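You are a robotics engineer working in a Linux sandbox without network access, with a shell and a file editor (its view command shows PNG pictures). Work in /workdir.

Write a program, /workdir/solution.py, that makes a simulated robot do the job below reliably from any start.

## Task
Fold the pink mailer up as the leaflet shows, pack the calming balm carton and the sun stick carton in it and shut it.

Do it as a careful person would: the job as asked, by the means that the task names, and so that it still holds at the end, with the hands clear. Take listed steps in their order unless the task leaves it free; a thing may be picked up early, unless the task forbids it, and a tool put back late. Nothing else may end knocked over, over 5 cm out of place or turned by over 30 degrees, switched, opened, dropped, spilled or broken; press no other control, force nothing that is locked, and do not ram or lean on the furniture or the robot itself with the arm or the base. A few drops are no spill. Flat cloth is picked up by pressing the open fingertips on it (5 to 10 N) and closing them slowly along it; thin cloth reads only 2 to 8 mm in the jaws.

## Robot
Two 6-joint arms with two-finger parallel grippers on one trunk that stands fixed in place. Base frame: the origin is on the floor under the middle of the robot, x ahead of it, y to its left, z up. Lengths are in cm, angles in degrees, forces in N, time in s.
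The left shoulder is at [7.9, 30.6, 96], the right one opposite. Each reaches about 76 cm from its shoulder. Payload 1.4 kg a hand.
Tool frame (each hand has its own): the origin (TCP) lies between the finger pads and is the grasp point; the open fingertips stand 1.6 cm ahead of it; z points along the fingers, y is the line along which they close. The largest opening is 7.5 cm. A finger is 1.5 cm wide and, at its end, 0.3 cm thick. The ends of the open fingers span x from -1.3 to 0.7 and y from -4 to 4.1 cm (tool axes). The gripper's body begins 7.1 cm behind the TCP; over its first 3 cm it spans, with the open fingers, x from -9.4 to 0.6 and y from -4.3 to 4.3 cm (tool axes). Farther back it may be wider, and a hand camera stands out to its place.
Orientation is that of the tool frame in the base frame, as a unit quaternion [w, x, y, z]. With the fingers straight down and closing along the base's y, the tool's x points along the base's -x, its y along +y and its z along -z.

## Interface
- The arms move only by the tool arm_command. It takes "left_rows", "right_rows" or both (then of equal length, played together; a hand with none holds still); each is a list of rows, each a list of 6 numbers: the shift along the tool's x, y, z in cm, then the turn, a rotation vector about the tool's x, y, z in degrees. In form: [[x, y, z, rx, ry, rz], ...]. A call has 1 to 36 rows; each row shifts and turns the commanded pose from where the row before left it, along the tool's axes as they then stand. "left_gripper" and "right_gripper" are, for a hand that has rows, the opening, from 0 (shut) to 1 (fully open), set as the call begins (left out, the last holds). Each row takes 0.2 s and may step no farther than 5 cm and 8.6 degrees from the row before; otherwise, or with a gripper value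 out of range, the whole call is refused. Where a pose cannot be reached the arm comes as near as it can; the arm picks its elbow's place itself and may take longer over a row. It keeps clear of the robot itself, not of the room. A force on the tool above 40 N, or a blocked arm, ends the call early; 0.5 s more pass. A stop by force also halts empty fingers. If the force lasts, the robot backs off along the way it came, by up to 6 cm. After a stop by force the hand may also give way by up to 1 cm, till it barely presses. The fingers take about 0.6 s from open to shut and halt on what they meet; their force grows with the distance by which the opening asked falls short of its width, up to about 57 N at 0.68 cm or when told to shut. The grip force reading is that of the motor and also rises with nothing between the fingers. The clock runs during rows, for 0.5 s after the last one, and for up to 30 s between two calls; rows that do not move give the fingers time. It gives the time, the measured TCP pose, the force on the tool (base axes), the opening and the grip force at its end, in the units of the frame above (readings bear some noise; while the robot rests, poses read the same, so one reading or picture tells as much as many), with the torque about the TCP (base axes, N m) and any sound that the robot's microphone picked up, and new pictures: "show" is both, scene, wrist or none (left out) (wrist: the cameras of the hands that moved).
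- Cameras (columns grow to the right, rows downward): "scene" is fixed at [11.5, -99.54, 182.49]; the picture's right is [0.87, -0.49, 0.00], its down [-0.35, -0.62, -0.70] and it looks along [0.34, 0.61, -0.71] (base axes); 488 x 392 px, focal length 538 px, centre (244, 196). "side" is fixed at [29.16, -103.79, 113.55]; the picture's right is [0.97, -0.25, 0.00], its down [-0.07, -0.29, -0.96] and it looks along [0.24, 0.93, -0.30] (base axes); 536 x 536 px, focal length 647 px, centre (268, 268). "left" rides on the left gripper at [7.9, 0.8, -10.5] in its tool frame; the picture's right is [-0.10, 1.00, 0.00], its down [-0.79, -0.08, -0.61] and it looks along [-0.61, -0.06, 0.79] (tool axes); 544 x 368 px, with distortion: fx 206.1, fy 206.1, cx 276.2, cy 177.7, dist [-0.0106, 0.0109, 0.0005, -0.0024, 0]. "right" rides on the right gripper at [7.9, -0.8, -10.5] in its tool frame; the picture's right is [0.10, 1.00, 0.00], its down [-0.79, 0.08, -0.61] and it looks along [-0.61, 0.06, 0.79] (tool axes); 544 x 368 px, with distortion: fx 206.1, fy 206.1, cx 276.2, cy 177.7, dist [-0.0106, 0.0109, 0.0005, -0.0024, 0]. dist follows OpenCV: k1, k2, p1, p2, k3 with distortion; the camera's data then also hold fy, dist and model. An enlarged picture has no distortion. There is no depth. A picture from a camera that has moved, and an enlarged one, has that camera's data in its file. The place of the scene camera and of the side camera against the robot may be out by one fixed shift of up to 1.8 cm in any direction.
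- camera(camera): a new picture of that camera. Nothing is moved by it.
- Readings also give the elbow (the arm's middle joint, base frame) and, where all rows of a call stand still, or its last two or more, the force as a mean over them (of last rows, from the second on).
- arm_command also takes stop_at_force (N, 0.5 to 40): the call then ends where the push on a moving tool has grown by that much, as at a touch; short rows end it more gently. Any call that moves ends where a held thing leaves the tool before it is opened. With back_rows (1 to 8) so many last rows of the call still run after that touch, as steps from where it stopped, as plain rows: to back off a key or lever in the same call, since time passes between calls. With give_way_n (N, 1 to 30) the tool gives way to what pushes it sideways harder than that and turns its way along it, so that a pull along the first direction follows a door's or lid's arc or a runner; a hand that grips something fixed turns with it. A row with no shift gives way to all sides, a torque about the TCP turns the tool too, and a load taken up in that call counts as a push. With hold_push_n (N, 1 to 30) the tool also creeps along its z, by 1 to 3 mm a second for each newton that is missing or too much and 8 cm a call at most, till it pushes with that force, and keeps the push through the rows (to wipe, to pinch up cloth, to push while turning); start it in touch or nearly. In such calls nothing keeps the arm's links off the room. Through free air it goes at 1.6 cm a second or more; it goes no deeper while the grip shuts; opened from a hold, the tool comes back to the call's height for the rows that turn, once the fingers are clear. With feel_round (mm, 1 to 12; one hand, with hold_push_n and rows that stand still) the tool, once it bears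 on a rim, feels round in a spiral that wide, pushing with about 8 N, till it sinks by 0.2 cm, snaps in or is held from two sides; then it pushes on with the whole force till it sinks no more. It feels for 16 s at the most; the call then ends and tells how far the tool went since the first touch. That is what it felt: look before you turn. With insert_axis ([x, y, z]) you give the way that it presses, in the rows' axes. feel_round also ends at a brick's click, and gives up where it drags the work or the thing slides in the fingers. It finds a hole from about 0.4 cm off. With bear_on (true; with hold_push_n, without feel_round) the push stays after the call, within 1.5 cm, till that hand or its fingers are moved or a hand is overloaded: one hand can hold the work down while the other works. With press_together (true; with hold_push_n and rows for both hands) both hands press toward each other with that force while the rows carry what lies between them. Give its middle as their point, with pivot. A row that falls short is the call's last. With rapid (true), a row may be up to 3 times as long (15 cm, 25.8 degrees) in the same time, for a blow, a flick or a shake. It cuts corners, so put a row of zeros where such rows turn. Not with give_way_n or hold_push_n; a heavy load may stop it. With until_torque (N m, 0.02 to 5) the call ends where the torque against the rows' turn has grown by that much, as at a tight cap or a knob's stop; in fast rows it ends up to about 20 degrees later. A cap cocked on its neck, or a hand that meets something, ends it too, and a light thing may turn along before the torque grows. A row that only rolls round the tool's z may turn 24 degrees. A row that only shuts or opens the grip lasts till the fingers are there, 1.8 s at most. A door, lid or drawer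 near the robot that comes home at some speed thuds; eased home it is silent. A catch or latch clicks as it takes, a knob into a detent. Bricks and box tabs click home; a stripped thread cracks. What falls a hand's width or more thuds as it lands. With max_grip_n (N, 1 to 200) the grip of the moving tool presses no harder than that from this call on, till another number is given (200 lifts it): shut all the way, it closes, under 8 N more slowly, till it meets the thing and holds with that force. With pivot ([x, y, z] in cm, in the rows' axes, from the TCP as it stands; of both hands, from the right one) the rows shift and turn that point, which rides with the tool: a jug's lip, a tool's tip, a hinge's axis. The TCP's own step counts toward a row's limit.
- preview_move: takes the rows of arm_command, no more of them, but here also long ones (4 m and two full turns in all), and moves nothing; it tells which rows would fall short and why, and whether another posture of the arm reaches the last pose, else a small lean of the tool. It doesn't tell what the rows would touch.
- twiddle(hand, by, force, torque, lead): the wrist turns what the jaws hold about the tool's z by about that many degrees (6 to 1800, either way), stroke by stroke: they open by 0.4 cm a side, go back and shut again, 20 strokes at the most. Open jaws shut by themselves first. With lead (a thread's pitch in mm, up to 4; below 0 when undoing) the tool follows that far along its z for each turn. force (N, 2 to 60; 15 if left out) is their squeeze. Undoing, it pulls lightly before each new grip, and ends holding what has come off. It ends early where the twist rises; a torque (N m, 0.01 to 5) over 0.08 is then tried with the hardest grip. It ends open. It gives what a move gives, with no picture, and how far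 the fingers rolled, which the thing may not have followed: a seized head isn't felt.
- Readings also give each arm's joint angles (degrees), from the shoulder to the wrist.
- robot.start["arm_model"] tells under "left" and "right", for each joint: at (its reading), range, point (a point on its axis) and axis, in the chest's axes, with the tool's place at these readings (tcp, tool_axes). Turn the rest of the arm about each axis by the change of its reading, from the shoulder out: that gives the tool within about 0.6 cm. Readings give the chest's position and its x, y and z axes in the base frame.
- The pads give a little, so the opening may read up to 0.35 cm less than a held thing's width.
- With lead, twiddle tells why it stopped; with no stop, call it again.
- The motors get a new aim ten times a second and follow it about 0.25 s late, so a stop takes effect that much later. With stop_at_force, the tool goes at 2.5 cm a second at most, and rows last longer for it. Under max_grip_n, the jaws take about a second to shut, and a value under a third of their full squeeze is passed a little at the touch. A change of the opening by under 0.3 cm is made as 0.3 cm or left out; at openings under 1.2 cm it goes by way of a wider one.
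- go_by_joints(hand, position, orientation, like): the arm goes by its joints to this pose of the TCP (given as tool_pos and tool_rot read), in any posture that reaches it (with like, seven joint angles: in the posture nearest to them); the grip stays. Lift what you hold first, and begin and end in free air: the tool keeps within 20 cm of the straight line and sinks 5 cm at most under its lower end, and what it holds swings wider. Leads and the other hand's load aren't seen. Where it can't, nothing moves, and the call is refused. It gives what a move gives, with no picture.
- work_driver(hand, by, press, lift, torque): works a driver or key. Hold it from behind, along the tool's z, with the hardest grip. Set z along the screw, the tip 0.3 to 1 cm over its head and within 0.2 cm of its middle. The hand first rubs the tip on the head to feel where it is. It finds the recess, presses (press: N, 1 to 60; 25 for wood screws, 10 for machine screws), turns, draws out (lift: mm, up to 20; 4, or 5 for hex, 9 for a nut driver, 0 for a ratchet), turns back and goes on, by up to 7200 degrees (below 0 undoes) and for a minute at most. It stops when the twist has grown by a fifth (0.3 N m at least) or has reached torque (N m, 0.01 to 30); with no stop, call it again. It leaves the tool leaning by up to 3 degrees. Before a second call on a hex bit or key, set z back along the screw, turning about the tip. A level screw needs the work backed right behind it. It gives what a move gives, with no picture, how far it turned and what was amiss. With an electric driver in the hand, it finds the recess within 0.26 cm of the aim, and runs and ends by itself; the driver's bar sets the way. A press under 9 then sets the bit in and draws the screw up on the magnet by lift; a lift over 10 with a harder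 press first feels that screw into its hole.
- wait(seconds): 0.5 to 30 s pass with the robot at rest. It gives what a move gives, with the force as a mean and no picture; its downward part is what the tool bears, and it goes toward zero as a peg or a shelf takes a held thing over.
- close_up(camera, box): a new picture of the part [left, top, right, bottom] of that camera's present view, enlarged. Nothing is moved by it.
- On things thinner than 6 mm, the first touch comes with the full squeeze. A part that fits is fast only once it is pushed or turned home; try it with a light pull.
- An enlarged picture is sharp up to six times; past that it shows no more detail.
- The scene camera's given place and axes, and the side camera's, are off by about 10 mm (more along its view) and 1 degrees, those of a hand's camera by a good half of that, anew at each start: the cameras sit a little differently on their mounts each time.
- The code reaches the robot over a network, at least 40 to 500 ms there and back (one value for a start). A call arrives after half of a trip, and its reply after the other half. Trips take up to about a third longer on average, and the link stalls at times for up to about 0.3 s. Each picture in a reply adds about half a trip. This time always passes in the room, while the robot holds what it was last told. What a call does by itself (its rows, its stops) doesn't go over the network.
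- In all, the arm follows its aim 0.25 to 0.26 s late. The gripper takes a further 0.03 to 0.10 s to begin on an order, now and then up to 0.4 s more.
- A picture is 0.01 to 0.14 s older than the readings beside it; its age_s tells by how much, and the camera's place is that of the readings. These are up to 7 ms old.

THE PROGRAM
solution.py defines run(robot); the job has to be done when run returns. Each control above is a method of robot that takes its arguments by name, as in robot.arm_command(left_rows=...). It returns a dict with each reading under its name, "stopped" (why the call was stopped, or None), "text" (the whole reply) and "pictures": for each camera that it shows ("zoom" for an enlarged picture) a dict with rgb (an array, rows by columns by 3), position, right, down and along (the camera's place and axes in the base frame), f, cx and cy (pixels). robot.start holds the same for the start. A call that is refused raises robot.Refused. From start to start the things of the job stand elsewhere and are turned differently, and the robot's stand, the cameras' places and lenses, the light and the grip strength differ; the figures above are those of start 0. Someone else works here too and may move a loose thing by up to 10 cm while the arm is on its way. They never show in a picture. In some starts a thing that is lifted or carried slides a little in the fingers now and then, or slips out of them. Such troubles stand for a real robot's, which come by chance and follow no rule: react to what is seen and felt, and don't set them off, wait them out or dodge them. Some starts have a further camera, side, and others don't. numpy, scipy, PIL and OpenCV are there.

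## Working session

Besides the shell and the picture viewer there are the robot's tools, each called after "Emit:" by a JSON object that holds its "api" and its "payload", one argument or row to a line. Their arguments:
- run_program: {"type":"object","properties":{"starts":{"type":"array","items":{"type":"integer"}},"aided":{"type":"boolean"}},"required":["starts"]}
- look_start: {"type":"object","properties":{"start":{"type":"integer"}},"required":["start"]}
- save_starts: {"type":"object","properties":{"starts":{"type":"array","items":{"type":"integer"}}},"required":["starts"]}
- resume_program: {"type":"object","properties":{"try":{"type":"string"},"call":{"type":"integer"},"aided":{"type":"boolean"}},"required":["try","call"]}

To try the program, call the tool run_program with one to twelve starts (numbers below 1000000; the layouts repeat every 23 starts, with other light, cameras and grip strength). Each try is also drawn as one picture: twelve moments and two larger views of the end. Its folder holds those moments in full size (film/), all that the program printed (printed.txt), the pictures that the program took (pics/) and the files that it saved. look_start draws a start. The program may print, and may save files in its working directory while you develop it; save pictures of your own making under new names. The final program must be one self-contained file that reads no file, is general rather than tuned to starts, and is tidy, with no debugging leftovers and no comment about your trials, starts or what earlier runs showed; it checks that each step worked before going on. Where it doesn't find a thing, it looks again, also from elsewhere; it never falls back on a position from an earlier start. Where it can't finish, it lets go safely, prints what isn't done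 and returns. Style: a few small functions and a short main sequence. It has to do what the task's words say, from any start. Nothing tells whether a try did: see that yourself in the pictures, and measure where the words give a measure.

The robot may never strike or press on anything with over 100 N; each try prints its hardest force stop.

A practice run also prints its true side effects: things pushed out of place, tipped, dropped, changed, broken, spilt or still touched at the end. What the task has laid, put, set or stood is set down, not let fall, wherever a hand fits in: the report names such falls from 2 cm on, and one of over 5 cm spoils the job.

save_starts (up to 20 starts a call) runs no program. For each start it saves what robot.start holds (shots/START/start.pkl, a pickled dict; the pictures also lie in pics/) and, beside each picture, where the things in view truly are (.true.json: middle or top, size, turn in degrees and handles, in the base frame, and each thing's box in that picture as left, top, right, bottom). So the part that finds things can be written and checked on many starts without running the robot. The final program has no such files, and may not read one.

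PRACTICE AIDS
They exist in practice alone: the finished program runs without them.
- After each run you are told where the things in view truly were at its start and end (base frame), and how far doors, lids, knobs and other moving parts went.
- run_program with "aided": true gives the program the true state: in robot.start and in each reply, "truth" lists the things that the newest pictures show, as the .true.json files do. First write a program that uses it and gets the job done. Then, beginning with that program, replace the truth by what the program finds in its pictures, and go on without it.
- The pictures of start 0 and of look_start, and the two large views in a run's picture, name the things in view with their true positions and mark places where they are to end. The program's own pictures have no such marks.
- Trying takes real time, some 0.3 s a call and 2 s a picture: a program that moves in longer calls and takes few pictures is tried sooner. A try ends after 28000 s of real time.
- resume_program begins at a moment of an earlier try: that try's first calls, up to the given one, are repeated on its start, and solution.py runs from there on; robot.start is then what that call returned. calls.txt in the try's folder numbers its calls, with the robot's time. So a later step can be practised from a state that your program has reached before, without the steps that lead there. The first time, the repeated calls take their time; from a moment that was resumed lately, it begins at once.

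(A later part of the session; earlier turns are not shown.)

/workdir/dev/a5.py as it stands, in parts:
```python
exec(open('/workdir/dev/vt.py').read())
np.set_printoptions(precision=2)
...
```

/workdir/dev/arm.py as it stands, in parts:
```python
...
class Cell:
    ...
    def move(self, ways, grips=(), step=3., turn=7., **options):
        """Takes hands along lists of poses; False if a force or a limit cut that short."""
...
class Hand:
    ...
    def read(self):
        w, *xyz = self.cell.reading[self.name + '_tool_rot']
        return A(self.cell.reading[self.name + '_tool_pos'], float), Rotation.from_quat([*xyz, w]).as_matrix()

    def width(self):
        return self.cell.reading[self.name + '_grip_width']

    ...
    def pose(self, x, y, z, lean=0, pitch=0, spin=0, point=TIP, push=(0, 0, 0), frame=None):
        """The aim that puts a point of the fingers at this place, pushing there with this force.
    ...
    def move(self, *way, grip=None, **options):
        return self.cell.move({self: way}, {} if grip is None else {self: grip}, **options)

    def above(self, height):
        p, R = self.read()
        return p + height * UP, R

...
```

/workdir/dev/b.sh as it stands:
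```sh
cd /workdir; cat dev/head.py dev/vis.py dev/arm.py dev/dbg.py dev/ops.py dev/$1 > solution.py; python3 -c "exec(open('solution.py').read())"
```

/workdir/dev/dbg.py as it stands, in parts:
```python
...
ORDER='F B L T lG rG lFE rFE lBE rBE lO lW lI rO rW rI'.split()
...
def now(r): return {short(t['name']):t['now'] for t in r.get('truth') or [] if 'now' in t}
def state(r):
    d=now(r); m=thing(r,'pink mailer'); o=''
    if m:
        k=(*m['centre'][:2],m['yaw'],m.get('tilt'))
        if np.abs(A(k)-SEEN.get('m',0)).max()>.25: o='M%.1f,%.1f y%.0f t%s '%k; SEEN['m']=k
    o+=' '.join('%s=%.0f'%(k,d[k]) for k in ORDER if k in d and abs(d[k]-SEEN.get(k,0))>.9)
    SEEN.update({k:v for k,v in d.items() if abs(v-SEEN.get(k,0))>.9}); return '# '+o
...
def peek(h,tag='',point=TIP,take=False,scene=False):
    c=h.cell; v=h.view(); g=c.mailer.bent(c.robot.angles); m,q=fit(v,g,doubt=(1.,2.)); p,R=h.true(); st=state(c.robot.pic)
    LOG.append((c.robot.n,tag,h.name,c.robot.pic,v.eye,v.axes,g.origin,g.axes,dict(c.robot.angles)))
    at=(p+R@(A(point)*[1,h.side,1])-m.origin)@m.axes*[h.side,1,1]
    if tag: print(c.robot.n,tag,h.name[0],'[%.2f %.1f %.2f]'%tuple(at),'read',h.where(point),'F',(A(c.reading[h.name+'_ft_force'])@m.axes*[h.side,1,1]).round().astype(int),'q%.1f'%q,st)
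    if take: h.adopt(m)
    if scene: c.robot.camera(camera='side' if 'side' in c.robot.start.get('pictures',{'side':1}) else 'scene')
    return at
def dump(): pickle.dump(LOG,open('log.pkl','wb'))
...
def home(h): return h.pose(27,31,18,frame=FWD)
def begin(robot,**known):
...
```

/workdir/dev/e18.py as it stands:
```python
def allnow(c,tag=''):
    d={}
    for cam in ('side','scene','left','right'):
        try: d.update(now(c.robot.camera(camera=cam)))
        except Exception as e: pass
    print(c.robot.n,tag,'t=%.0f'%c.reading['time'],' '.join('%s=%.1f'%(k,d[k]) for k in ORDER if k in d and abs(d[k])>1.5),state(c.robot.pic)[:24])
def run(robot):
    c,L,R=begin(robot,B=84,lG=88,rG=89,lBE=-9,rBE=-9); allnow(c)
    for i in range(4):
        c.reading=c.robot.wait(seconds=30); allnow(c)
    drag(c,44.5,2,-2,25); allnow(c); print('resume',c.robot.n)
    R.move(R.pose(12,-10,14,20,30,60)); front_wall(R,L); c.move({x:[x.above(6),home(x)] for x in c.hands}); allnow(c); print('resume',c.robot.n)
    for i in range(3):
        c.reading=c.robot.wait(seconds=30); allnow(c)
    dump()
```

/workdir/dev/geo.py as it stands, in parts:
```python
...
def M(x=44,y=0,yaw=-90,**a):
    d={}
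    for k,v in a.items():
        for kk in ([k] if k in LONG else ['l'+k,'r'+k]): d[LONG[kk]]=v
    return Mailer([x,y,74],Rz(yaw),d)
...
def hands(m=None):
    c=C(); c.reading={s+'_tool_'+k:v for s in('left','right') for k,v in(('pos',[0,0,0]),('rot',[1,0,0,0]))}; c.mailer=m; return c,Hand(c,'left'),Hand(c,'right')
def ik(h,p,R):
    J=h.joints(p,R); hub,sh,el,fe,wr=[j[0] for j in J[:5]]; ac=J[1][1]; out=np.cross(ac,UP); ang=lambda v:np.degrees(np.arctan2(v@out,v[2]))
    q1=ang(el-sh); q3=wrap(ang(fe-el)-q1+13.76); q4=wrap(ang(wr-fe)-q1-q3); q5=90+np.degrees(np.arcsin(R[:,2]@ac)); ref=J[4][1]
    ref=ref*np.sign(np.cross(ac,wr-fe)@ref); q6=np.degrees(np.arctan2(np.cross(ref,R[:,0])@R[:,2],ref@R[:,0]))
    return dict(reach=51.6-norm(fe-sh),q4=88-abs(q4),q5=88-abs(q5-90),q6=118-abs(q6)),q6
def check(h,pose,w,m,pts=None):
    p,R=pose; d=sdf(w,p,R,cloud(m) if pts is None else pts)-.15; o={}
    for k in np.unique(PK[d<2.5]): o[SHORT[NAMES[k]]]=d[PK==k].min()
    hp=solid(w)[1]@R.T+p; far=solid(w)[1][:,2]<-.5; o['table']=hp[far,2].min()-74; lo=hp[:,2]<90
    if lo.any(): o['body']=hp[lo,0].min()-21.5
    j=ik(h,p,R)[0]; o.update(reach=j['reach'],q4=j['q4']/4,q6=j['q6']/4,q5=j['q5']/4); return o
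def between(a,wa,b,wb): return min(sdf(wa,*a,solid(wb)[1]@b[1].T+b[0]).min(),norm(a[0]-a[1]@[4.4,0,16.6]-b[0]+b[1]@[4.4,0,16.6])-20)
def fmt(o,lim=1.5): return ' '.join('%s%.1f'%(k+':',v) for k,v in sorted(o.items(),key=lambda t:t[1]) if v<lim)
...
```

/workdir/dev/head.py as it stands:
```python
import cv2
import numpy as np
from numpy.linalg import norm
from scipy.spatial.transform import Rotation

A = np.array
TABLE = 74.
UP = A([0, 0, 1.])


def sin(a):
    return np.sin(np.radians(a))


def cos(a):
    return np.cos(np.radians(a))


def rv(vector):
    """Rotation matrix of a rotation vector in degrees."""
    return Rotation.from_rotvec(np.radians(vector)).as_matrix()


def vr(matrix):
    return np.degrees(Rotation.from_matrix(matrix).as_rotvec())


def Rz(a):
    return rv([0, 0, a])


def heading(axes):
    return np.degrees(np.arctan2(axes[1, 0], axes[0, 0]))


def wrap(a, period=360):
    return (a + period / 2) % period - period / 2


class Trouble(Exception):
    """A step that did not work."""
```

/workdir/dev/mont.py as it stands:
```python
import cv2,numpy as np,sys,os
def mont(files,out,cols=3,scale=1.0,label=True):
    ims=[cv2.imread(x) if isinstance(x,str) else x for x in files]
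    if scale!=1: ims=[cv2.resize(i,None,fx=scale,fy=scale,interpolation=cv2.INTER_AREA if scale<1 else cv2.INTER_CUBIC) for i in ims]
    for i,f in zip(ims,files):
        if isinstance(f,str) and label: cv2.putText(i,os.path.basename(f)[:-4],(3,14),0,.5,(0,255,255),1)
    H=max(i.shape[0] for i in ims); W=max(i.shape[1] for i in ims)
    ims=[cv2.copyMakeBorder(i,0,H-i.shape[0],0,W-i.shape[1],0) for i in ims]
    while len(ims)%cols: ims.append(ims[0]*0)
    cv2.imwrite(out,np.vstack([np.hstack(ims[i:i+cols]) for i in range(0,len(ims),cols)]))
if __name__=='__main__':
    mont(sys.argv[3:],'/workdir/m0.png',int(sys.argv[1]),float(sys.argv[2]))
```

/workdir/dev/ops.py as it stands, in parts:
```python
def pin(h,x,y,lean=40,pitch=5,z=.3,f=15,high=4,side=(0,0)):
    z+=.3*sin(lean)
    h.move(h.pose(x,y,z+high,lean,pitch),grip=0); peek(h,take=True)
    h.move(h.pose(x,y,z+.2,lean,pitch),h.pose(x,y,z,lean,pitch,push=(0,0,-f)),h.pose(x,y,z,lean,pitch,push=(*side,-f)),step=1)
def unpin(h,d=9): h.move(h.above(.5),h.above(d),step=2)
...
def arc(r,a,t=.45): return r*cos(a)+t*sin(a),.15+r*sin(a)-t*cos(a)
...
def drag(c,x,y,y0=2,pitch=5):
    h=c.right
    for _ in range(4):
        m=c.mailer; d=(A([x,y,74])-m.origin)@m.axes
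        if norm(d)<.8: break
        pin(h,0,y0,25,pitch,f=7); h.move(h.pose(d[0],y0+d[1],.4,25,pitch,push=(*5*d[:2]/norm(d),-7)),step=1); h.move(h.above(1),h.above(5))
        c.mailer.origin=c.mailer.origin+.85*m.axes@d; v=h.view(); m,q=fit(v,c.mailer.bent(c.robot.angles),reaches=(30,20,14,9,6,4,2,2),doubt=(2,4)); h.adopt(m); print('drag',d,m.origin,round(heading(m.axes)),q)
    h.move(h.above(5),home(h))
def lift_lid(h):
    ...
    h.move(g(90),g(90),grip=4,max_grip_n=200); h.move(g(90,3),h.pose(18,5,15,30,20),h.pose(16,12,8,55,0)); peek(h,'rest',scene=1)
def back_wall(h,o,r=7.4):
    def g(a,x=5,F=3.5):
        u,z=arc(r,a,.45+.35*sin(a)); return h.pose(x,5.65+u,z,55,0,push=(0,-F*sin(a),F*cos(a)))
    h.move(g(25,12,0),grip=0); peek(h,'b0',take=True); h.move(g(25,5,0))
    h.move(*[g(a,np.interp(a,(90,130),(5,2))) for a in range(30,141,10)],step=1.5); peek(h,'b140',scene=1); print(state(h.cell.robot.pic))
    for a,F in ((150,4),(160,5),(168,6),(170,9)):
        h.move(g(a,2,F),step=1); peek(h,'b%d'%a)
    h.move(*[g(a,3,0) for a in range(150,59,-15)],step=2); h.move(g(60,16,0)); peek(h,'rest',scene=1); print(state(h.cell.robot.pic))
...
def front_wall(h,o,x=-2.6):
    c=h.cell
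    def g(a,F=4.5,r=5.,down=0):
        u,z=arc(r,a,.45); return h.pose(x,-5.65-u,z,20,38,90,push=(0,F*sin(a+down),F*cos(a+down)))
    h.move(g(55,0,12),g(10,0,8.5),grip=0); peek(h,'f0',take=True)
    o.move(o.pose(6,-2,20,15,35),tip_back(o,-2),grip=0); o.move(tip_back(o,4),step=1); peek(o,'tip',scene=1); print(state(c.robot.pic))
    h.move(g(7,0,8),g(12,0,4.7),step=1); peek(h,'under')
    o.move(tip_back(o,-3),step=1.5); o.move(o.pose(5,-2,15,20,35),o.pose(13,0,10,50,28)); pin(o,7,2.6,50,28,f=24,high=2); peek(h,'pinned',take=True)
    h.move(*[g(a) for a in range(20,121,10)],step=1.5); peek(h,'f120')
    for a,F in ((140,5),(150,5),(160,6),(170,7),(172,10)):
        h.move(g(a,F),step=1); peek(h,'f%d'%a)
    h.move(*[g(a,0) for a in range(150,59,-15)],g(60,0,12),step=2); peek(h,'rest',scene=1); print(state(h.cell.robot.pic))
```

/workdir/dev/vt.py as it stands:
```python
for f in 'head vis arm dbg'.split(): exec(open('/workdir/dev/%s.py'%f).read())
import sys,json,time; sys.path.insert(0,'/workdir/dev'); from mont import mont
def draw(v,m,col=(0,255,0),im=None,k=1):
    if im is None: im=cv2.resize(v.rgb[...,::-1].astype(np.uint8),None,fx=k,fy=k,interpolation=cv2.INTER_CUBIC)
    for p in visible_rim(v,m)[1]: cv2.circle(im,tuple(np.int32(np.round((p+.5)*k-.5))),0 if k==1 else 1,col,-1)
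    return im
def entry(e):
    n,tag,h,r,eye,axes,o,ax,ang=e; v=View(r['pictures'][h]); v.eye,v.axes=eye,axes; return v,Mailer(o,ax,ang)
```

```bash
cd /workdir; python3 - <<'E'
s=open('dev/ops.py').read()
s=s.replace("def pin(h,x,y,lean=40,pitch=5,z=.3,f=15,high=4,side=(0,0)):","def pin(h,x,y,lean=40,pitch=5,z=.3,f=15,high=4,side=(0,0),spin=0):")
s=s.replace("h.move(h.pose(x,y,z+high,lean,pitch),grip=0)","h.move(h.pose(x,y,z+high,lean,pitch,spin),grip=0)")
s=s.replace("h.move(h.pose(x,y,z+.2,lean,pitch),h.pose(x,y,z,lean,pitch,push=(0,0,-f)),h.pose(x,y,z,lean,pitch,push=(*side,-f)),step=1)","h.move(h.pose(x,y,z+.2,lean,pitch,spin),h.pose(x,y,z,lean,pitch,spin,push=(0,0,-f)),step=1)")
s=s.replace("o.pose(13,0,10,50,28)); pin(o,7,2.6,50,28,f=24,high=2)","o.pose(11,0,10,42,30,-30)); pin(o,7,2.6,42,30,f=24,high=2,spin=-30)")
s+='''
def allnow(c,tag=''):
    d={}
    for cam in ('side','scene','left','right'): d.update(now(c.robot.camera(camera=cam)))
    print(c.robot.n,tag,'t=%.0f'%c.reading['time'],' '.join('%s=%.1f'%(k,d[k]) for k in ORDER if k in d and abs(d[k])>1.5),state(c.robot.pic)[:24])
def hold_pose(h,z=0,F=0): return h.pose(2.5,-5.65,4.3+z,47,0,90,point=(0,0,0),push=(0,0,-F))
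def hold_front(h):
    h.move(h.pose(8,-6,15,47,0,90),hold_pose(h,4.5),grip=4); peek(h,take=True)
    h.move(hold_pose(h),step=1.5); h.move(hold_pose(h),grip=0); h.move(hold_pose(h,0,8)); peek(h,'held',(0,0,0)); print(h.width())
def ear(h,end):
    o=(50,10,-30) if end<0 else (45,45,-50)
    def g(E,r=3.8,z=2.,F=2.):
        u,v=arc(r,E,.6); v-=.15; return h.pose(8.48+u,end*(5.65-v),z,*o,push=(-F*sin(E),-end*F*cos(E),0))
    h.move(g(-70,4.6,12,0),g(-70,4.6,7,0),grip=0); peek(h,take=True); h.move(g(-70,4.6,2,0),step=1.5)
    h.move(*[g(E) for E in range(-45,91,15)],step=1.5); peek(h,'e90')
    h.move(*[g(E) for E in range(105,166,15)],step=1.5); peek(h,'e165')
    h.move(*[g(E,F=0) for E in range(150,44,-15)],g(40,7,9,0),step=2); peek(h,'rest')
def side(h,o,y=-1,pitch=28):
    def g(a,F=1.5,w=0):
        u,z=arc(np.interp(a,(0,106),(11.2,10.7)),a); return h.pose(8.83+u,y,z,55,pitch,0,(.05,-w/2,1.85),(-F*sin(a),0,F*cos(a)))
    def cup(psi,lean,w,F=2.5):
        return h.pose(8.48-.35*sin(psi/2)-4.2*sin(psi)+.2*cos(psi),y,6.6-.15*(psi/180)+4.2*cos(psi)+.2*sin(psi),lean,pitch,0,(.05,-w/2,1.85),(-F*cos(psi),0,-F*sin(psi)))
    h.move(h.pose(24,-3,8,55,pitch),h.pose(23.5,-3,2,55,pitch),grip=0); peek(h,take=True)
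    o.move(hold_pose(o,2.8,-1),step=1); peek(h,'lifted')
    h.move(h.pose(23,-3.5,.5,55,pitch),h.pose(20,-3.5,.6,55,pitch,push=(-1,0,0)),step=1.5); o.move(hold_pose(o,0,10),step=1); peek(h,'under')
    h.move(*[g(a) for a in range(10,71,10)],step=1.5); peek(h,'a70')
    h.move(g(72,w=6),grip=6); h.move(*[g(a,w=6) for a in (80,90,100)],cup(35,55,6),step=1.5); peek(h,'p35',(.05,-3,1.85),scene=1)
    for psi,lean,w in ((60,45,6),(90,28,5.7),(120,14,4.7),(150,7,3),(170,4,1.6),(180,3,.6)):
        h.move(cup(psi,lean,w),grip=w,step=1.2); peek(h,'p%d'%psi,(.05,-w/2,1.85),scene=1)
    print(h.width(),h.cell.reading[h.name+'_finger_force']); allnow(h.cell,'pinched')
    h.move(cup(180,3,.6,0),grip=3); h.move(h.pose(8.5,y-5,12,3,pitch),h.pose(18,y-5,14,25,20)); peek(h,'done')
'''
open('dev/ops.py','w').write(s)
E
cat > dev/e19.py <<'E'
def run(robot):
    c,L,R=begin(robot); drag(c,38,2)
    pin(L,2,-2,48,20,f=24); lift_lid(R); unpin(L,3); c.move({x:[x.above(6),home(x)] for x in c.hands}); drag(c,44,1,0,15); print('resume',c.robot.n)
    R.move(R.pose(22,0,14,30,20),R.pose(16,12,8,55,0))
    pin(L,10.5,-2.8,45,15,f=24,high=3); back_wall(R,L); L.move(L.above(.5),L.pose(18,-4,12,48,15))
    c.move({x:[home(x)] for x in c.hands}); allnow(c); print('resume',c.robot.n)
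    R.move(R.pose(12,-10,14,20,30,60)); front_wall(R,L); L.move(L.above(.5),L.pose(14,-2,10,42,30,-30)); c.move({x:[x.above(6),home(x)] for x in c.hands}); allnow(c); print('resume',c.robot.n)
    hold_front(L); R.move(R.pose(18,0,14,45,30,-30)); ear(R,1); ear(R,-1); allnow(c); print('resume',c.robot.n)
    side(R,L); allnow(c)
    dump()
E
sh dev/b.sh e19.py
```

```text
(no output)
```

Emit:
{"api": "resume_program", "payload": {
  "try": "027_start21",
  "call": 58,
  "aided": true
}}

```text
start 21: the program ran to its end; ended at 333 s after 193 calls; force stops 0; side effects: care box right back ear is still touched; picture: runs/036_start21/film.png
truly, at the start (base frame, cm): pink mailer middle [33.1, 8.2, 74.1], turned -102.0 degrees; calming balm carton middle [50.4, 34.7, 74.9], turned -177.0 degrees; pink mailer inside top [33.5, 8.1, 74.3], turned -102.0 degrees; sun stick carton middle [37.8, -24.7, 74.9], turned 82.0 degrees; pink mailer right wall top middle [29.8, -7.0, 74.1], turned to 0.0 degrees (shut 90.0, open 0.0); pink mailer right outer wall middle [30.6, -3.6, 74.1], turned to -0.0 degrees (shut 90.0, open 0.0); pink mailer right inner wall middle [29.1, -10.3, 74.1], turned to 0.0 degrees (shut 90.0, open 0.0); pink mailer right front ear middle [22.3, -0.7, 74.1], turned to -0.0 degrees (shut 90.0, open 0.0); pink mailer right back ear middle [39.2, -4.4, 74.1], turned to 0.0 degrees (shut 90.0, open 0.0); pink mailer front wall middle [24.6, 10.0, 74.1], turned to 0.0 degrees (shut 90.0, open 0.0); pink mailer back wall middle [41.7, 6.3, 74.1], turned to -0.0 degrees (shut 90.0, open 0.0); pink mailer right lid wing middle [48.1, -5.4, 74.1], turned to 0.0 degrees (shut 90.0, open 0.0); pink mailer lid middle [50.2, 4.4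, 74.1], turned to -0.0 degrees (shut 90.0, open 0.0); pink mailer left front ear middle [27.0, 20.8, 74.1], turned to -0.0 degrees (shut 90.0, open 0.0); pink mailer left outer wall middle [35.7, 19.9, 74.1], turned to -0.0 degrees (shut 90.0, open 0.0); pink mailer left back ear middle [43.9, 17.1, 74.1], turned to 0.0 degrees (shut 90.0, open 0.0)
truly, at the end (base frame, cm): pink mailer middle [32.6, 19.1, 79.4], turned -101.0 degrees; calming balm carton middle [50.4, 34.7, 74.9], turned -177.0 degrees; pink mailer inside top [32.9, 19.0, 79.1], turned -101.0 degrees; sun stick carton middle [37.8, -24.7, 74.9], turned 82.0 degrees; pink mailer right back ear middle [35.6, 7.3, 74.2], turned to -0.2 degrees (shut 90.0, open 0.0); pink mailer right outer wall middle [30.2, 7.3, 79.4], turned to 0.3 degrees (shut 90.0, open 0.0); pink mailer right lid wing middle [44.9, 8.7, 76.5], turned to 88.9 degrees (shut 90.0, open 0.0); pink mailer right wall top middle [29.6, 3.9, 79.4], turned to 0.2 degrees (shut 90.0, open 0.0); pink mailer right inner wall middle [28.9, 0.5, 79.4], turned to 0.2 degrees (shut 90.0, open 0.0); pink mailer back wall middle [37.9, 18.0, 74.2], turned to 66.1 degrees (shut 90.0, open 0.0); pink mailer lid middle [46.4, 16.3, 74.2], turned to 0.3 degrees (shut 90.0, open 0.0); pink mailer right front ear middle [27.0, 9.0, 87.3], turned to 0.1 degrees (shut 90.0, open 0.0); pink mailer front wall middle [29.1, 19.8, 87.4], turned to -0.0 degrees (shut 90.0, open 0.0); pink mailer tuck flap middle [54.5, 14.7, 74.2], turned to 0.3 degrees (shut 90.0, open 0.0); pink mailer left lid wing middle [47.9, 24.0, 76.5], turned to 85.6 degrees (shut 90.0, open 0.0); pink mailer left back ear middle [39.9, 28.8, 74.2], turned to -0.2 degrees (shut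 90.0, open 0.0)
truly, parts that move: pink mailer right wall top turns from 90 (shut) to 0 (open) degrees: 0 at the start, 0 to 0.2 on the way, 0.2 at the end; pink mailer right outer wall turns from 90 (shut) to 0 (open) degrees: -0 at the start, -0.3 to 0.3 on the way, 0.3 at the end; pink mailer right inner wall turns from 90 (shut) to 0 (open) degrees: 0 at the start, 0 to 0.2 on the way, 0.2 at the end; pink mailer right front ear turns from 90 (shut) to 0 (open) degrees: -0 at the start, -0 to 0.1 on the way, 0.1 at the end; pink mailer right back ear turns from 90 (shut) to 0 (open) degrees: 0 at the start, -22.5 to 0 on the way, -0.2 at the end; pink mailer front wall turns from 90 (shut) to 0 (open) degrees: 0 at the start, 0 to 0 on the way, -0 at the end; pink mailer back wall turns from 90 (shut) to 0 (open) degrees: -0 at the start, -0 to 146.8 on the way, 66.1 at the end; pink mailer right lid wing turns from 90 (shut) to 0 (open) degrees: 0 at the start, 0 to 91 on the way, 88.9 at the end
 [ 6  2 14] q0.9 # B=147 lBE=-22 rBE=-22
79 rest r [15.27 10.5 6.00] read [15.8 10.   5.7] F [0 0 0] q0.3 # M44.3,0.6 y-104 t0 lBE=-9 rBE=-9
# 
86  t=210 lG=85.7 rG=88.9 rBE=-8.8 # 
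resume 86
89 f0 r [-1.92 -13.7 1.12] read [ -3.  -13.8   1.4] F [ 0 -1  2] q0.8 # B=84
92 tip l [3.26 10.2 15.15] read [ 2.6 10.5 15.1] F [-1 -3  0] q0.9 # B=71
# 
95 under r [-2.82 -10.7 0.64] read [ -2.9 -10.3   0.7] F [ 2 -1  3] q0.8 # 
101 pinned r [-3.05 -10.5 0.68] read [ -4.  -10.6   0.7] F [1 0 0] q0.8 # M44.5,0.5 y-103 t0 
103 f120 r [-1.60 -2.3 4.57] read [-1.5 -2.2  4.6] F [0 0 1] q0.8 # 
105 f140 r [-1.23 -1.7 2.54] read [-1.1 -1.6  2.4] F [ 2 -1  1] q0.8 # 
107 f150 r [-1.04 -1.6 1.44] read [-0.9 -1.5  1.4] F [ 1 -1  1] q0.8 # 
109 f160 r [-0.95 -1.6 0.52] read [-0.9 -1.5  0.4] F [1 0 1] q0.8 # 
111 f170 r [-1.01 -1.6 0.47] read [-1.  -1.5  0.2] F [ 4 -3  8] q0.8 # 
113 f172 r [-1.00 -1.6 0.41] read [-1.  -1.6  0.1] F [ 4 -5 14] q0.7 # 
115 rest r [-2.82 -11.8 9.78] read [ -2.6 -11.9   9.8] F [ 1  0 -1] q0.9 # 
# 
122  t=257 B=66.1 lG=85.6 # M32.6,19.1 y-101 t66 B
resume 122
128 held l [4.32 -6.9 1.79] read [ 4.  -7.5  1.8] F [ 0 -1  0] q0.1 # 
0.0
134 e90 r [8.48 1.9 2.40] read [8.4 1.8 2.4] F [0 1 0] q0.0 # 
136 e165 r [4.82 5.6 3.22] read [4.8 5.5 3.2] F [1 1 0] q0.0 # 
138 rest r [13.86 1.8 8.67] read [14.   1.8  8.8] F [ 0  1 -2] q0.1 # 
143 e90 r [8.66 -1.5 2.19] read [ 8.5 -1.7  2.5] F [ 1 -2  2] q0.1 # 
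145 e165 r [4.22 -5.8 1.82] read [ 4.7 -5.2  1.8] F [1 0 0] q0.1 # 
147 rest r [14.50 -2.8 9.10] read [14.2 -1.8  8.6] F [0 1 0] q0.1 # 
151  t=296 B=66.1 lG=85.6 rG=88.9 rBE=-2.7 # 
resume 151
155 lifted r [23.23 -3.3 1.99] read [23.2 -3.3  1.9] F [-1  1  1] q0.0 # 
158 under r [19.37 -3.5 0.24] read [19.7 -3.3  0.8] F [ 0 -1 -1] q0.0 # rBE=-0
160 a70 r [12.33 -1.4 10.63] read [12.5 -1.2 10.5] F [ 1 -1  0] q0.1 # 
163 p35 r [4.77 -2.7 10.01] read [ 6.  -1.4  9.9] F [ 1 -1  1] q0.1 # 
166 p60 r [3.89 -2.5 7.98] read [ 5.  -1.6  8. ] F [ 0 -1  1] q0.1 # 
169 p90 r [4.00 -2.5 5.24] read [ 5.  -1.6  5.4] F [0 0 1] q0.1 # 
172 p120 r [4.92 -2.2 3.23] read [ 6.1 -1.5  3.2] F [-1  0  0] q0.1 # 
175 p150 r [7.82 -1.5 1.66] read [ 7.8 -1.5  1.9] F [ 0 -1  0] q0.0 # 
178 p170 r [9.18 -1.2 0.67] read [ 9.1 -1.4  1.2] F [ 1 -1  0] q0.0 # 
181 p180 r [10.05 -1.4 1.02] read [10.  -1.4  1.1] F [-1  0 -1] q0.0 # 
0.5 0.1
186 pinched t=326 B=66.1 lG=85.6 rG=88.9 # 
189 done r [17.79 -6.3 13.61] read [17.8 -6.  14. ] F [-2  2  1] q0.0 # 
193  t=331 B=66.1 lG=85.6 rG=88.9 #
```

```bash
cd /workdir; head -32 runs/036_start21/printed.txt | cut -c1-150; ls runs/036_start21/pics | grep 'side.png' | tr '\n' ' '
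```

```text
left mount [-0.8 -0.3  1.3] skew [-1.9 -0.1  2.2] lift 0.12 q0.80
right mount [-0.1 -0.4  1.8] skew [ 1.3 -0.2  2.9] lift 0.41 q0.92
drag [5.1 6.  0. ] [37.   4.2 73.8] -100 0.9226804123711341
drag [2.  1.4 0. ] [38.  3. 74.] -100 0.9035087719298246
drag [1.  0.2 0. ] [38.1  2.6 74. ] -99 0.9307359307359307
33 grip r [7.74 17.3 2.45] read [ 7.7 17.2  2.5] F [2 0 0] q0.9 # M38.3,2.1 y-100 t0 
0.25
35 l40 r [7.70 13.3 8.75] read [ 7.6 13.2  8.8] F [-3  5 -3] q0.8 # B=35
38 l90 r [7.61 5.0 11.38] read [ 8.4  3.9 11.2] F [ 1  5 -2] q0.9 # M37.7,1.8 y-104 t0 B=75 L=4 lG=86 rG=89
42 rest r [14.16 13.6 8.10] read [15.8 12.1  7.9] F [0 0 1] q0.8 # B=26 L=-0
drag [0.5 5.9 0. ] [42.3  2.  74.7] -103 0.8883248730964467
drag [0.6 2.  0. ] [44.5  1.1 74. ] -103 0.8739837398373984
resume 58
64 b0 r [12.13 12.9 3.36] read [11.9 12.6  3.1] F [ 1 -1  1] q0.7 # 
67 b140 r [2.60 1.7 4.78] read [2.3 1.5 4.8] F [1 5 3] q0.7 # B=137 L=1 lFE=1 lBE=-3 rBE=-3
# 
70 b150 r [2.59 1.3 4.78] read [2.2 1.3 4.6] F [1 4 5] q0.8 # B=139 lBE=-6 rBE=-6
72 b160 r [2.21 1.3 4.44] read [1.9 1.1 4.3] F [4 3 8] q0.8 # B=142 lBE=-10 rBE=-10
74 b168 r [1.90 1.2 4.06] read [1.6 1.  3.9] F [ 5  3 12] q0.7 # B=144 lBE=-16 rBE=-16
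76 b170 r [1.72 1.2 3.90] read [1.5 0.7 3.6] F [ 6  2 14] q0.9 # B=147 lBE=-22 rBE=-22
79 rest r [15.27 10.5 6.00] read [15.8 10.   5.7] F [0 0 0] q0.3 # M44.3,0.6 y-104 t0 lBE=-9 rBE=-9
# 
86  t=210 lG=85.7 rG=88.9 rBE=-8.8 # 
resume 86
89 f0 r [-1.92 -13.7 1.12] read [ -3.  -13.8   1.4] F [ 0 -1  2] q0.8 # B=84
92 tip l [3.26 10.2 15.15] read [ 2.6 10.5 15.1] F [-1 -3  0] q0.9 # B=71
# 
95 under r [-2.82 -10.7 0.64] read [ -2.9 -10.3   0.7] F [ 2 -1  3] q0.8 # 
101 pinned r [-3.05 -10.5 0.68] read [ -4.  -10.6   0.7] F [1 0 0] q0.8 # M44.5,0.5 y-103 t0 
103 f120 r [-1.60 -2.3 4.57] read [-1.5 -2.2  4.6] F [0 0 1] q0.8 # 
105 f140 r [-1.23 -1.7 2.54] read [-1.1 -1.6  2.4] F [ 2 -1  1] q0.8 # 
107 f150 r [-1.04 -1.6 1.44] read [-0.9 -1.5  1.4] F [ 1 -1  1] q0.8 # 
169_side.png 208_side.png 239_side.png 275_side.png 282_side.png 
```

View /workdir/runs/036_start21/film.png

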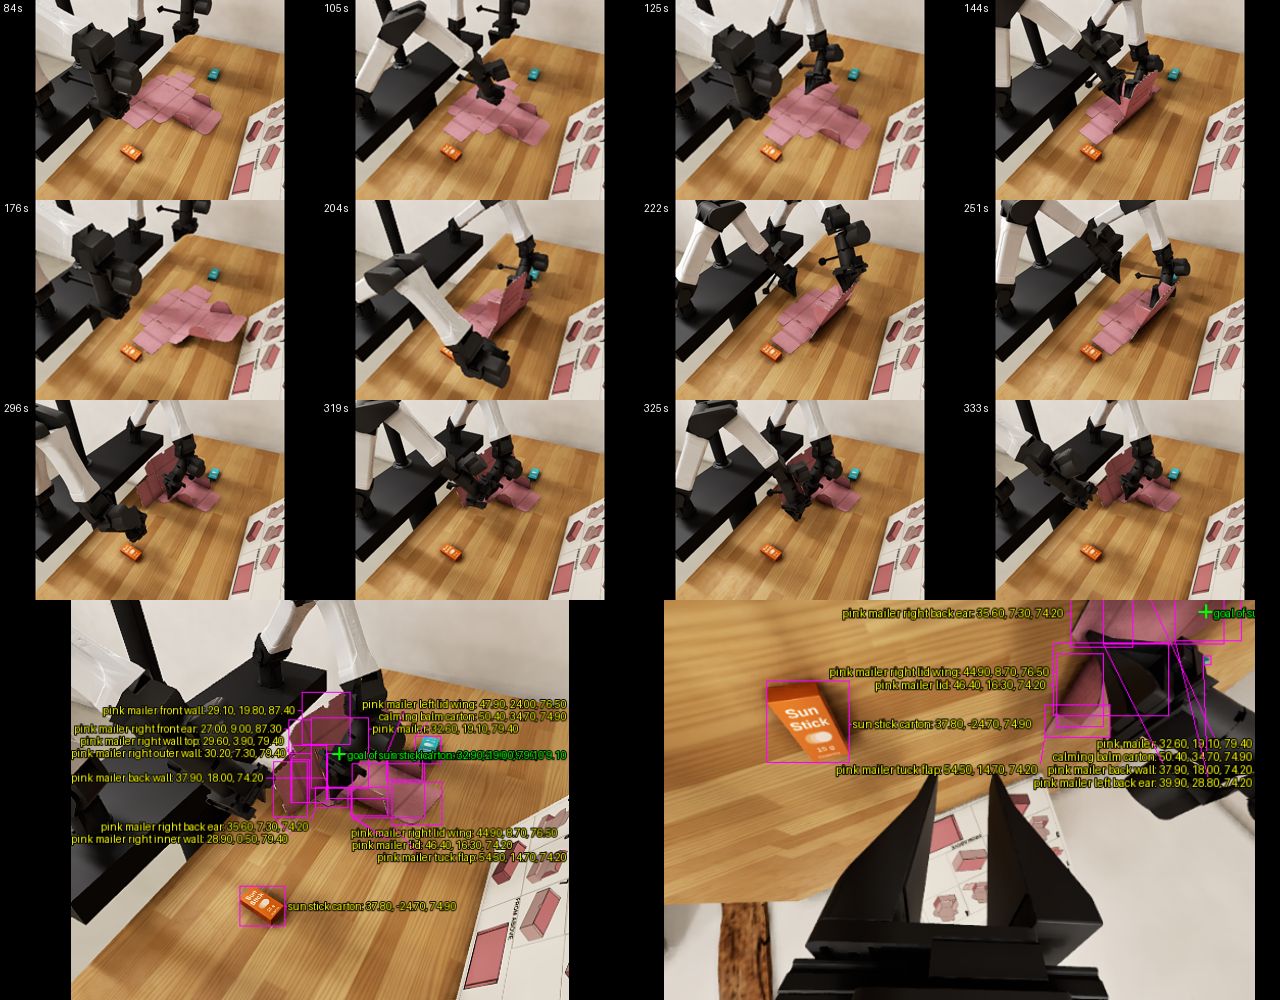

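```bash
cd /workdir
cat > dev/g4.py <<'E'
exec(open('/workdir/dev/geo.py').read())
c,L,R=hands()
def arc(r,a,t=.45): return r*cos(a)+t*sin(a),.15+r*sin(a)-t*cos(a)
print('reach wings')
for xc,yc in ((38,0),(42,0),(44,0),(44,-5)):
    m=M(xc,yc,G=0); mg=M(xc,yc,G=88)
    print(xc,yc,'| peel',A([ik(R,*R.pose(13,18.6,0,9,p,0,(.65,-3.75,1.85),frame=m))[0]['reach'] for p in (22,30,40)]),'| pin',A([ik(L,*L.pose(1,17.5,0,22,p,frame=m))[0]['reach'] for p in (20,30,40)]),
      '| fold',A([ik(R,*R.pose(4,18.4,1,55,p,frame=m))[0]['reach'] for p in (20,30,40)]),'| pinch',A([ik(R,*R.pose(7.72,17.2,z,0,p,frame=m))[0]['reach'] for z in (2.5,9) for p in (15,25,35,45)]))
print('blocker')
for y,o in ((-4,(10,35,0)),(-4,(10,30,0)),(-4.5,(10,28,0)),(-4,(5,30,20)),(-4.5,(10,30,-15))):
    pp=L.pose(0,y,.4,*o,frame=M()); row=[]
    for B in (100,120,140,150,159):
        for l in range(0,-100,-2):
            r=check(L,pp,0,M(B=B,L=l,G=88,BE=-30))
            if min(r.get(k,9) for k in('L','T','lG','rG'))>0: break
        row.append('B%d L%d(%s)'%(B,l,min(('L','T','lG','rG'),key=lambda k:r.get(k,9))))
    print(y,o,*row,'|',fmt(r,2.5))
pp=L.pose(0,-4.3,.4,10,30,frame=M())
print('pusher')
for B,l,E,x,r in ((26,0,0,5,5.3),(60,0,0,4,5.3),(90,0,0,4,5.3),(120,-20,0,3,5.3),(140,-50,-10,3,5.3),(159,-75,-70,3,5.3),(140,-45,-35,6,4.5),(110,-42,-35,6.5,4),(85,-40,-35,6.5,4)):
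    u,z=arc(r,B,.45+.35*sin(B)); m=M(B=B,L=l,G=88,BE=E)
    print(B,l,*['\n    %s %s gap%.1f'%(o,fmt(check(R,R.pose(x,5.65+u,z,*o,frame=m),0,m),1.2),between(pp,0,R.pose(x,5.65+u,z,*o,frame=m),0)) for o in ((55,0,0),(55,-20,0))])
E
time python3 dev/g4.py
```

```text
reach wings
38 0 | peel [ 5.   8.4 12.4] | pin [ 4.2  8.  11.4] | fold [ 5.5  8.3 10.7] | pinch [ 1.3  5.5  9.5 13.2  0.1  4.2  8.3 12.3]
42 0 | peel [1.2 4.7 8.7] | pin [0.5 4.3 7.8] | fold [1.5 4.3 6.8] | pinch [-2.3  1.9  6.   9.8 -3.5  0.7  4.9  8.9]
44 0 | peel [-0.7  2.8  6.8] | pin [-1.3  2.5  6. ] | fold [-0.5  2.3  4.9] | pinch [-4.1  0.1  4.2  8.  -5.2 -1.   3.2  7.2]
44 -5 | peel [0.6 4.2 8.4] | pin [-3.3  0.4  3.8] | fold [-0.3  2.6  5.3] | pinch [-2.4  2.   6.2 10.1 -3.5  0.8  5.1  9.3]
blocker
-4 (10, 35, 0) B100 L0(lG) B120 L-8(L) B140 L-44(L) B150 L-60(L) B159 L-72(L) | base:-0.0 L:0.2 F:0.7 T:1.4 lG:1.7 table:2.2 body:2.4
-4 (10, 30, 0) B100 L0(lG) B120 L-16(L) B140 L-52(L) B150 L-66(L) B159 L-78(L) | base:-0.0 L:0.2 F:0.7 T:1.6 lG:1.6 table:2.3
-4.5 (10, 28, 0) B100 L0(lG) B120 L-14(L) B140 L-50(L) B150 L-66(L) B159 L-76(L) | base:-0.0 L:0.0 F:0.3 T:1.4 lG:1.6 table:2.4
-4 (5, 30, 20) B100 L0(rG) B120 L-18(L) B140 L-50(L) B150 L-66(L) B159 L-76(L) | base:-0.0 L:0.2 T:0.4 F:0.7 rG:1.3 table:2.3
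-4.5 (10, 30, -15) B100 L-6(lG) B120 L-46(lG) B140 L-82(lG) B150 L-94(lG) B159 L-98(lG) | lG:-0.3 base:-0.0 F:0.2 body:2.3 table:2.4
pusher
26 0 
    (55, 0, 0) rG:-0.9 L:-0.7 B:-0.6 rBE:0.3 gap5.0 
    (55, -20, 0) reach:-4.6 rG:-0.8 L:-0.8 B:-0.7 rBE:0.3 table:0.4 gap5.0
60 0 
    (55, 0, 0) rG:-1.2 L:-1.1 B:-0.7 rBE:0.3 gap5.0 
    (55, -20, 0) reach:-2.7 L:-0.7 rG:-0.7 B:-0.3 rBE:0.5 gap5.0
90 0 
    (55, 0, 0) B:-0.0 L:-0.0 rG:-0.0 rBE:0.6 gap5.0 
    (55, -20, 0) reach:-0.1 B:0.1 L:0.3 rG:0.6 rBE:1.0 gap5.0
120 -20 
    (55, 0, 0) B:0.2 L:0.3 rG:0.5 gap5.0 
    (55, -20, 0) B:0.0 L:0.5 rG:1.1 gap5.0
140 -50 
    (55, 0, 0) B:0.0 L:0.3 rG:0.3 gap5.0 
    (55, -20, 0) B:0.2 L:0.5 rG:1.1 gap5.0
159 -75 
    (55, 0, 0) rBE:-1.4 L:-0.3 rG:-0.3 B:0.2 gap5.0 
    (55, -20, 0) rBE:-2.0 L:0.3 B:0.4 rG:0.7 table:1.1 gap5.0
140 -45 
    (55, 0, 0) rBE:-0.3 B:0.1 L:1.0 rG:1.1 gap5.0 
    (55, -20, 0) rBE:-0.3 B:0.3 L:1.1 gap5.0
110 -42 
    (55, 0, 0) rBE:-0.7 B:0.2 L:0.7 rG:0.8 gap5.0 
    (55, -20, 0) rBE:-0.6 B:0.2 gap5.0
85 -40 
    (55, 0, 0) rBE:-0.8 B:-0.3 L:0.6 rG:0.8 gap5.0 
    (55, -20, 0) rBE:-0.7 reach:-0.6 B:0.2 L:0.7 rG:0.8 gap5.0
real	0m2.160s
user	0m1.612s
sys	0m0.403s
```

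```bash
cd /workdir; python3 - <<'E'
s=open('dev/ops.py').read()
a=s.index('def back_wall'); b=s.index('\ndef allnow')
s=s[:a]+'''def front_wall(h,o):
    c=h.cell
    def g(a,F=4.,r=5.):
        u,z=arc(r,a,.45); return h.pose(1.8,-5.65-u,z,25,38,80,push=(0,F*sin(a),F*cos(a)))
    h.move(g(45,0,14),g(10,0,8.5),grip=0); peek(h,'f0',take=True)
    o.move(o.pose(0,8,12,12,25),o.pose(0,10.3,4,12,25),grip=0); o.move(o.pose(0,10.3,1.2,12,25),step=1); peek(h,'tip')
    h.move(g(7,0,8),g(12,0,4.7),step=1); peek(h,'under')
    o.move(o.pose(0,9,6,12,25),o.pose(4,2.5,7,45,20),step=2); pin(o,4,2.6,45,20,f=20,high=4); peek(h,'pinned',take=True)
    h.move(*[g(a) for a in range(20,151,10)],step=1.5); peek(h,'f150')
    h.move(*[g(a,0) for a in range(140,59,-10)],g(55,0,12),step=1.5); peek(h,'rest')
    o.move(o.above(.5),o.pose(6,2,9,30,15),step=2)
def back_wall(h,o):
    def g(a,x,r,F,lean=55,pitch=0):
        u,z=arc(r,a,.45+.3*sin(a)); return h.pose(x,5.65+u,z,lean,pitch,push=(0,-F*sin(a),F*cos(a)))
    o.move(o.pose(0,-2,9,10,10),grip=0); peek(o,take=True); o.move(o.pose(0,-3.6,1.2,10,10),o.pose(0,-4,.6,10,35),o.pose(0,-4,.4,10,35,push=(0,0,-22)),step=1); peek(o,'blocker')
    h.move(h.pose(20,0,14,30,10),h.pose(17,12,8,55,0),g(22,12,7,0),grip=0); peek(h,'b0',take=True); h.move(g(22,5,7,0))
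    f=lambda a,*v:np.interp(a,(60,100,150),v)
    h.move(*[g(a,f(a,5,4,2),f(a,7,5.4,5.2),f(a,3,4,6),f(a,55,55,50),f(a,0,0,-10)) for a in range(30,141,10)],step=1.5); peek(h,'b140',scene=1); print(state(h.cell.robot.pic))
    for a,F in ((155,7),(170,9),(175,12)):
        h.move(g(a,2,5.2,F,50,-10),step=1); peek(h,'b%d'%a)
    h.move(g(160,2,5.2,3,50,-10),g(145,4,4.8,2,53,-12),*[g(a,6.5,4.2,1,55,-15) for a in (130,115,100,85,72)],step=1); peek(h,'b72',scene=1); print(state(h.cell.robot.pic))
    h.move(g(72,16,4.2,0,55,-10),h.pose(20,2,12,40,10),step=2)
    o.move(o.above(.5),o.pose(0,-3,2,10,10),o.pose(0,-2,10,10,10),step=1.5); peek(o,'rest')
def nudge(h):
    g=lambda x,y,F=0:h.pose(x,y,4.2,55,-12,push=(0,-F,0))
    h.move(h.pose(17,6,8,55,0),g(13,8.5),g(6.8,8.2),step=2); h.move(g(6.8,5.9,2),step=.7); peek(h,'nudged'); h.move(g(6.8,7.6),step=.4); h.move(g(14,7.8),h.pose(20,2,10,50,10),step=2); peek(h,'after')
'''+s[b:]
open('dev/ops.py','w').write(s)
E
cat > dev/e20.py <<'E'
def run(robot):
    c,L,R=begin(robot,B=26,lG=86,rG=89)
    front_wall(R,L); back_wall(R,L)
    c.move({x:[x.above(4),home(x)] for x in c.hands}); allnow(c); print('resume',c.robot.n)
    dump()
E
sh dev/b.sh e20.py
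```

```text
(no output)
```

Emit:
{"api": "resume_program", "payload": {
  "try": "036_start21",
  "call": 116,
  "aided": true
}}

```text
start 21: the program ran to its end; ended at 247 s after 50 calls; force stops 0; side effects: none; picture: runs/037_start21/film.png
truly, at the start (base frame, cm): pink mailer middle [33.1, 8.2, 74.1], turned -102.0 degrees; calming balm carton middle [50.4, 34.7, 74.9], turned -177.0 degrees; pink mailer inside top [33.5, 8.1, 74.3], turned -102.0 degrees; sun stick carton middle [37.8, -24.7, 74.9], turned 82.0 degrees; pink mailer right wall top middle [29.8, -7.0, 74.1], turned to 0.0 degrees (shut 90.0, open 0.0); pink mailer right outer wall middle [30.6, -3.6, 74.1], turned to -0.0 degrees (shut 90.0, open 0.0); pink mailer right inner wall middle [29.1, -10.3, 74.1], turned to 0.0 degrees (shut 90.0, open 0.0); pink mailer right front ear middle [22.3, -0.7, 74.1], turned to -0.0 degrees (shut 90.0, open 0.0); pink mailer right back ear middle [39.2, -4.4, 74.1], turned to 0.0 degrees (shut 90.0, open 0.0); pink mailer front wall middle [24.6, 10.0, 74.1], turned to 0.0 degrees (shut 90.0, open 0.0); pink mailer back wall middle [41.7, 6.3, 74.1], turned to -0.0 degrees (shut 90.0, open 0.0); pink mailer right lid wing middle [48.1, -5.4, 74.1], turned to 0.0 degrees (shut 90.0, open 0.0); pink mailer lid middle [50.2, 4.4, 74.1], turned to -0.0 degrees (shut 90.0, open 0.0); pink mailer left front ear middle [27.0, 20.8, 74.1], turned to -0.0 degrees (shut 90.0, open 0.0); pink mailer left outer wall middle [35.7, 19.9, 74.1], turned to -0.0 degrees (shut 90.0, open 0.0); pink mailer left back ear middle [43.9, 17.1, 74.1], turned to 0.0 degrees (shut 90.0, open 0.0)
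truly, at the end (base frame, cm): pink mailer middle [45.3, 2.2, 74.2], turned -81.0 degrees; calming balm carton middle [50.4, 34.7, 74.9], turned -177.0 degrees; pink mailer inside top [45.7, 2.3, 74.3], turned -81.0 degrees; sun stick carton middle [37.8, -24.7, 74.9], turned 82.0 degrees; pink mailer left inner wall middle [42.3, 20.9, 74.2], turned to -0.0 degrees (shut 90.0, open 0.0); pink mailer left front ear middle [36.0, 11.8, 76.5], turned to 0.0 degrees (shut 90.0, open 0.0); pink mailer left wall top middle [42.8, 17.5, 74.2], turned to -0.0 degrees (shut 90.0, open 0.0); pink mailer right front ear middle [39.6, -9.9, 76.5], turned to 0.0 degrees (shut 90.0, open 0.0); pink mailer left outer wall middle [43.4, 14.0, 74.2], turned to 0.1 degrees (shut 90.0, open 0.0); pink mailer right inner wall middle [48.3, -16.5, 74.2], turned to -0.0 degrees (shut 90.0, open 0.0); pink mailer right wall top middle [47.8, -13.1, 74.2], turned to -0.0 degrees (shut 90.0, open 0.0); pink mailer left back ear middle [51.8, 14.4, 75.4], turned to 0.0 degrees (shut 90.0, open 0.0); pink mailer right outer wall middle [47.2, -9.6, 74.2], turned to 0.1 degrees (shut 90.0, open 0.0); pink mailer front wall middle [37.7, 1.0, 76.5], turned to 49.9 degrees (shut 90.0, open 0.0); pink mailer left lid wing middle [59.2, 12.4, 81.3], turned to 85.7 degrees (shut 90.0, open 0.0); pink mailer right back ear middle [55.4, -7.3, 75.4], turned to -1.6 degrees (shut 90.0, open 0.0)
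truly, parts that move: pink mailer right wall top turns from 90 (shut) to 0 (open) degrees: 0 at the start, 0 to 0 on the way, -0 at the end; pink mailer right outer wall turns from 90 (shut) to 0 (open) degrees: -0 at the start, -0 to 0.5 on the way, 0.1 at the end; pink mailer right inner wall turns from 90 (shut) to 0 (open) degrees: 0 at the start, 0 to 0 on the way, -0 at the end; pink mailer right front ear turns from 90 (shut) to 0 (open) degrees: -0 at the start, -0 to -0 on the way, 0 at the end; pink mailer right back ear turns from 90 (shut) to 0 (open) degrees: 0 at the start, -2 to 0 on the way, -1.6 at the end; pink mailer front wall turns from 90 (shut) to 0 (open) degrees: 0 at the start, 0 to 76.5 on the way, 49.9 at the end; pink mailer back wall turns from 90 (shut) to 0 (open) degrees: -0 at the start, -0 to 74.7 on the way, 25.4 at the end; pink mailer right lid wing turns from 90 (shut) to 0 (open) degrees: 0 at the start, 0 to 91 on the way, 88.9 at the end
left mount [-0.7 -0.3  1.4] skew [-2.   0.4  2.1] lift 0.41 q0.74
right mount [-0.  -0.4  1.9] skew [0.8 0.1 2.8] lift 0.17 q0.76
8 f0 r [2.90 -13.9 0.74] read [  2.  -14.2   1.3] F [0 0 2] q0.7 # M44.6,0.7 y-102 t0 B=28
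11 tip r [2.89 -13.9 0.92] read [  2.9 -13.9   0.7] F [0 0 0] q0.1 # M45.0,0.6 y-102 t23 lG=86 rG=89
13 under r [2.14 -10.6 0.93] read [  2.2 -10.7   0.7] F [0 0 0] q0.1 # 
18 pinned r [1.98 -11.3 0.21] read [  1.7 -12.1   0.4] F [ 1 -1  0] q0.7 # M44.8,0.5 y-102 t0 F=13
20 f150 r [3.31 -5.0 0.34] read [ 3.2 -4.4  0.5] F [ 1 -6  0] q0.4 # M45.7,0.0 y-96 t0 F=76
22 rest r [2.41 -13.5 9.26] read [  2.3 -13.1   9.3] F [ 0  0 -1] q0.7 # F=51
  !! 26  ['left (row 12: the arm would meet the other arm; short by 0.2 cm and 4.0 degrees)']
27 blocker l [0.14 -4.0 0.41] read [ 0.3 -3.8  0.5] F [0 1 0] q0.1 # M45.4,0.2 y-96 t0 F=50
29 b0 r [12.76 9.4 2.92] read [12.3 11.9  2.4] F [ 0 -1  0] q0.8 # 
32 b140 r [3.40 -0.3 2.15] read [ 3.3 -0.8  1.5] F [0 1 0] q0.1 # M45.3,2.2 y-81 t0 B=25 rBE=-2
# 
35 b155 r [3.28 -0.8 1.24] read [ 3.2 -1.1  0.5] F [0 0 3] q0.1 # 
37 b170 r [3.12 -0.7 1.24] read [ 3.  -1.1  0.3] F [ 3 -3  9] q0.1 # 
39 b175 r [2.99 -0.6 1.25] read [ 2.9 -1.   0.2] F [ 3  0 14] q0.1 # 
41 b72 r [6.39 6.5 3.97] read [6.5 7.  4.1] F [-1 -4  1] q0.1 # 
# 
45 rest l [0.46 -2.8 9.84] read [-0.1 -2.3  9.7] F [ 0  0 -1] q0.0 # 
50  t=246 F=49.9 lG=85.7 rBE=-1.6 # 
resume 50
```

```bash
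cd /workdir; cat > dev/lg.py <<'E'
# python3 dev/lg.py RUN tag tag ... -> m0.png of logged wrist views
exec(open('/workdir/dev/vt.py').read())
import glob
LG=pickle.load(open(glob.glob('/workdir/runs/%s_*/log.pkl'%sys.argv[1])[0],'rb')); ims=[]
for e in LG:
    if e[1] in sys.argv[2:] or str(e[0]) in sys.argv[2:]:
        v,m=entry(e); im=v.rgb[...,::-1].astype(np.uint8).copy(); cv2.putText(im,'%d %s'%e[:2],(4,16),0,.6,(0,255,255),2); ims.append(im)
mont(ims,'/workdir/m0.png',min(3,len(ims)),.8 if len(ims)>2 else 1)
E
python3 dev/lg.py 037 tip pinned f150; cp m0.png m1.png; python3 dev/mont.py 3 .8 runs/037_start21/film/0[5-9]*.png runs/037_start21/film/10*; python3 dev/mont.py 1 1 m1.png m0.png
```

```text
(no output)
```

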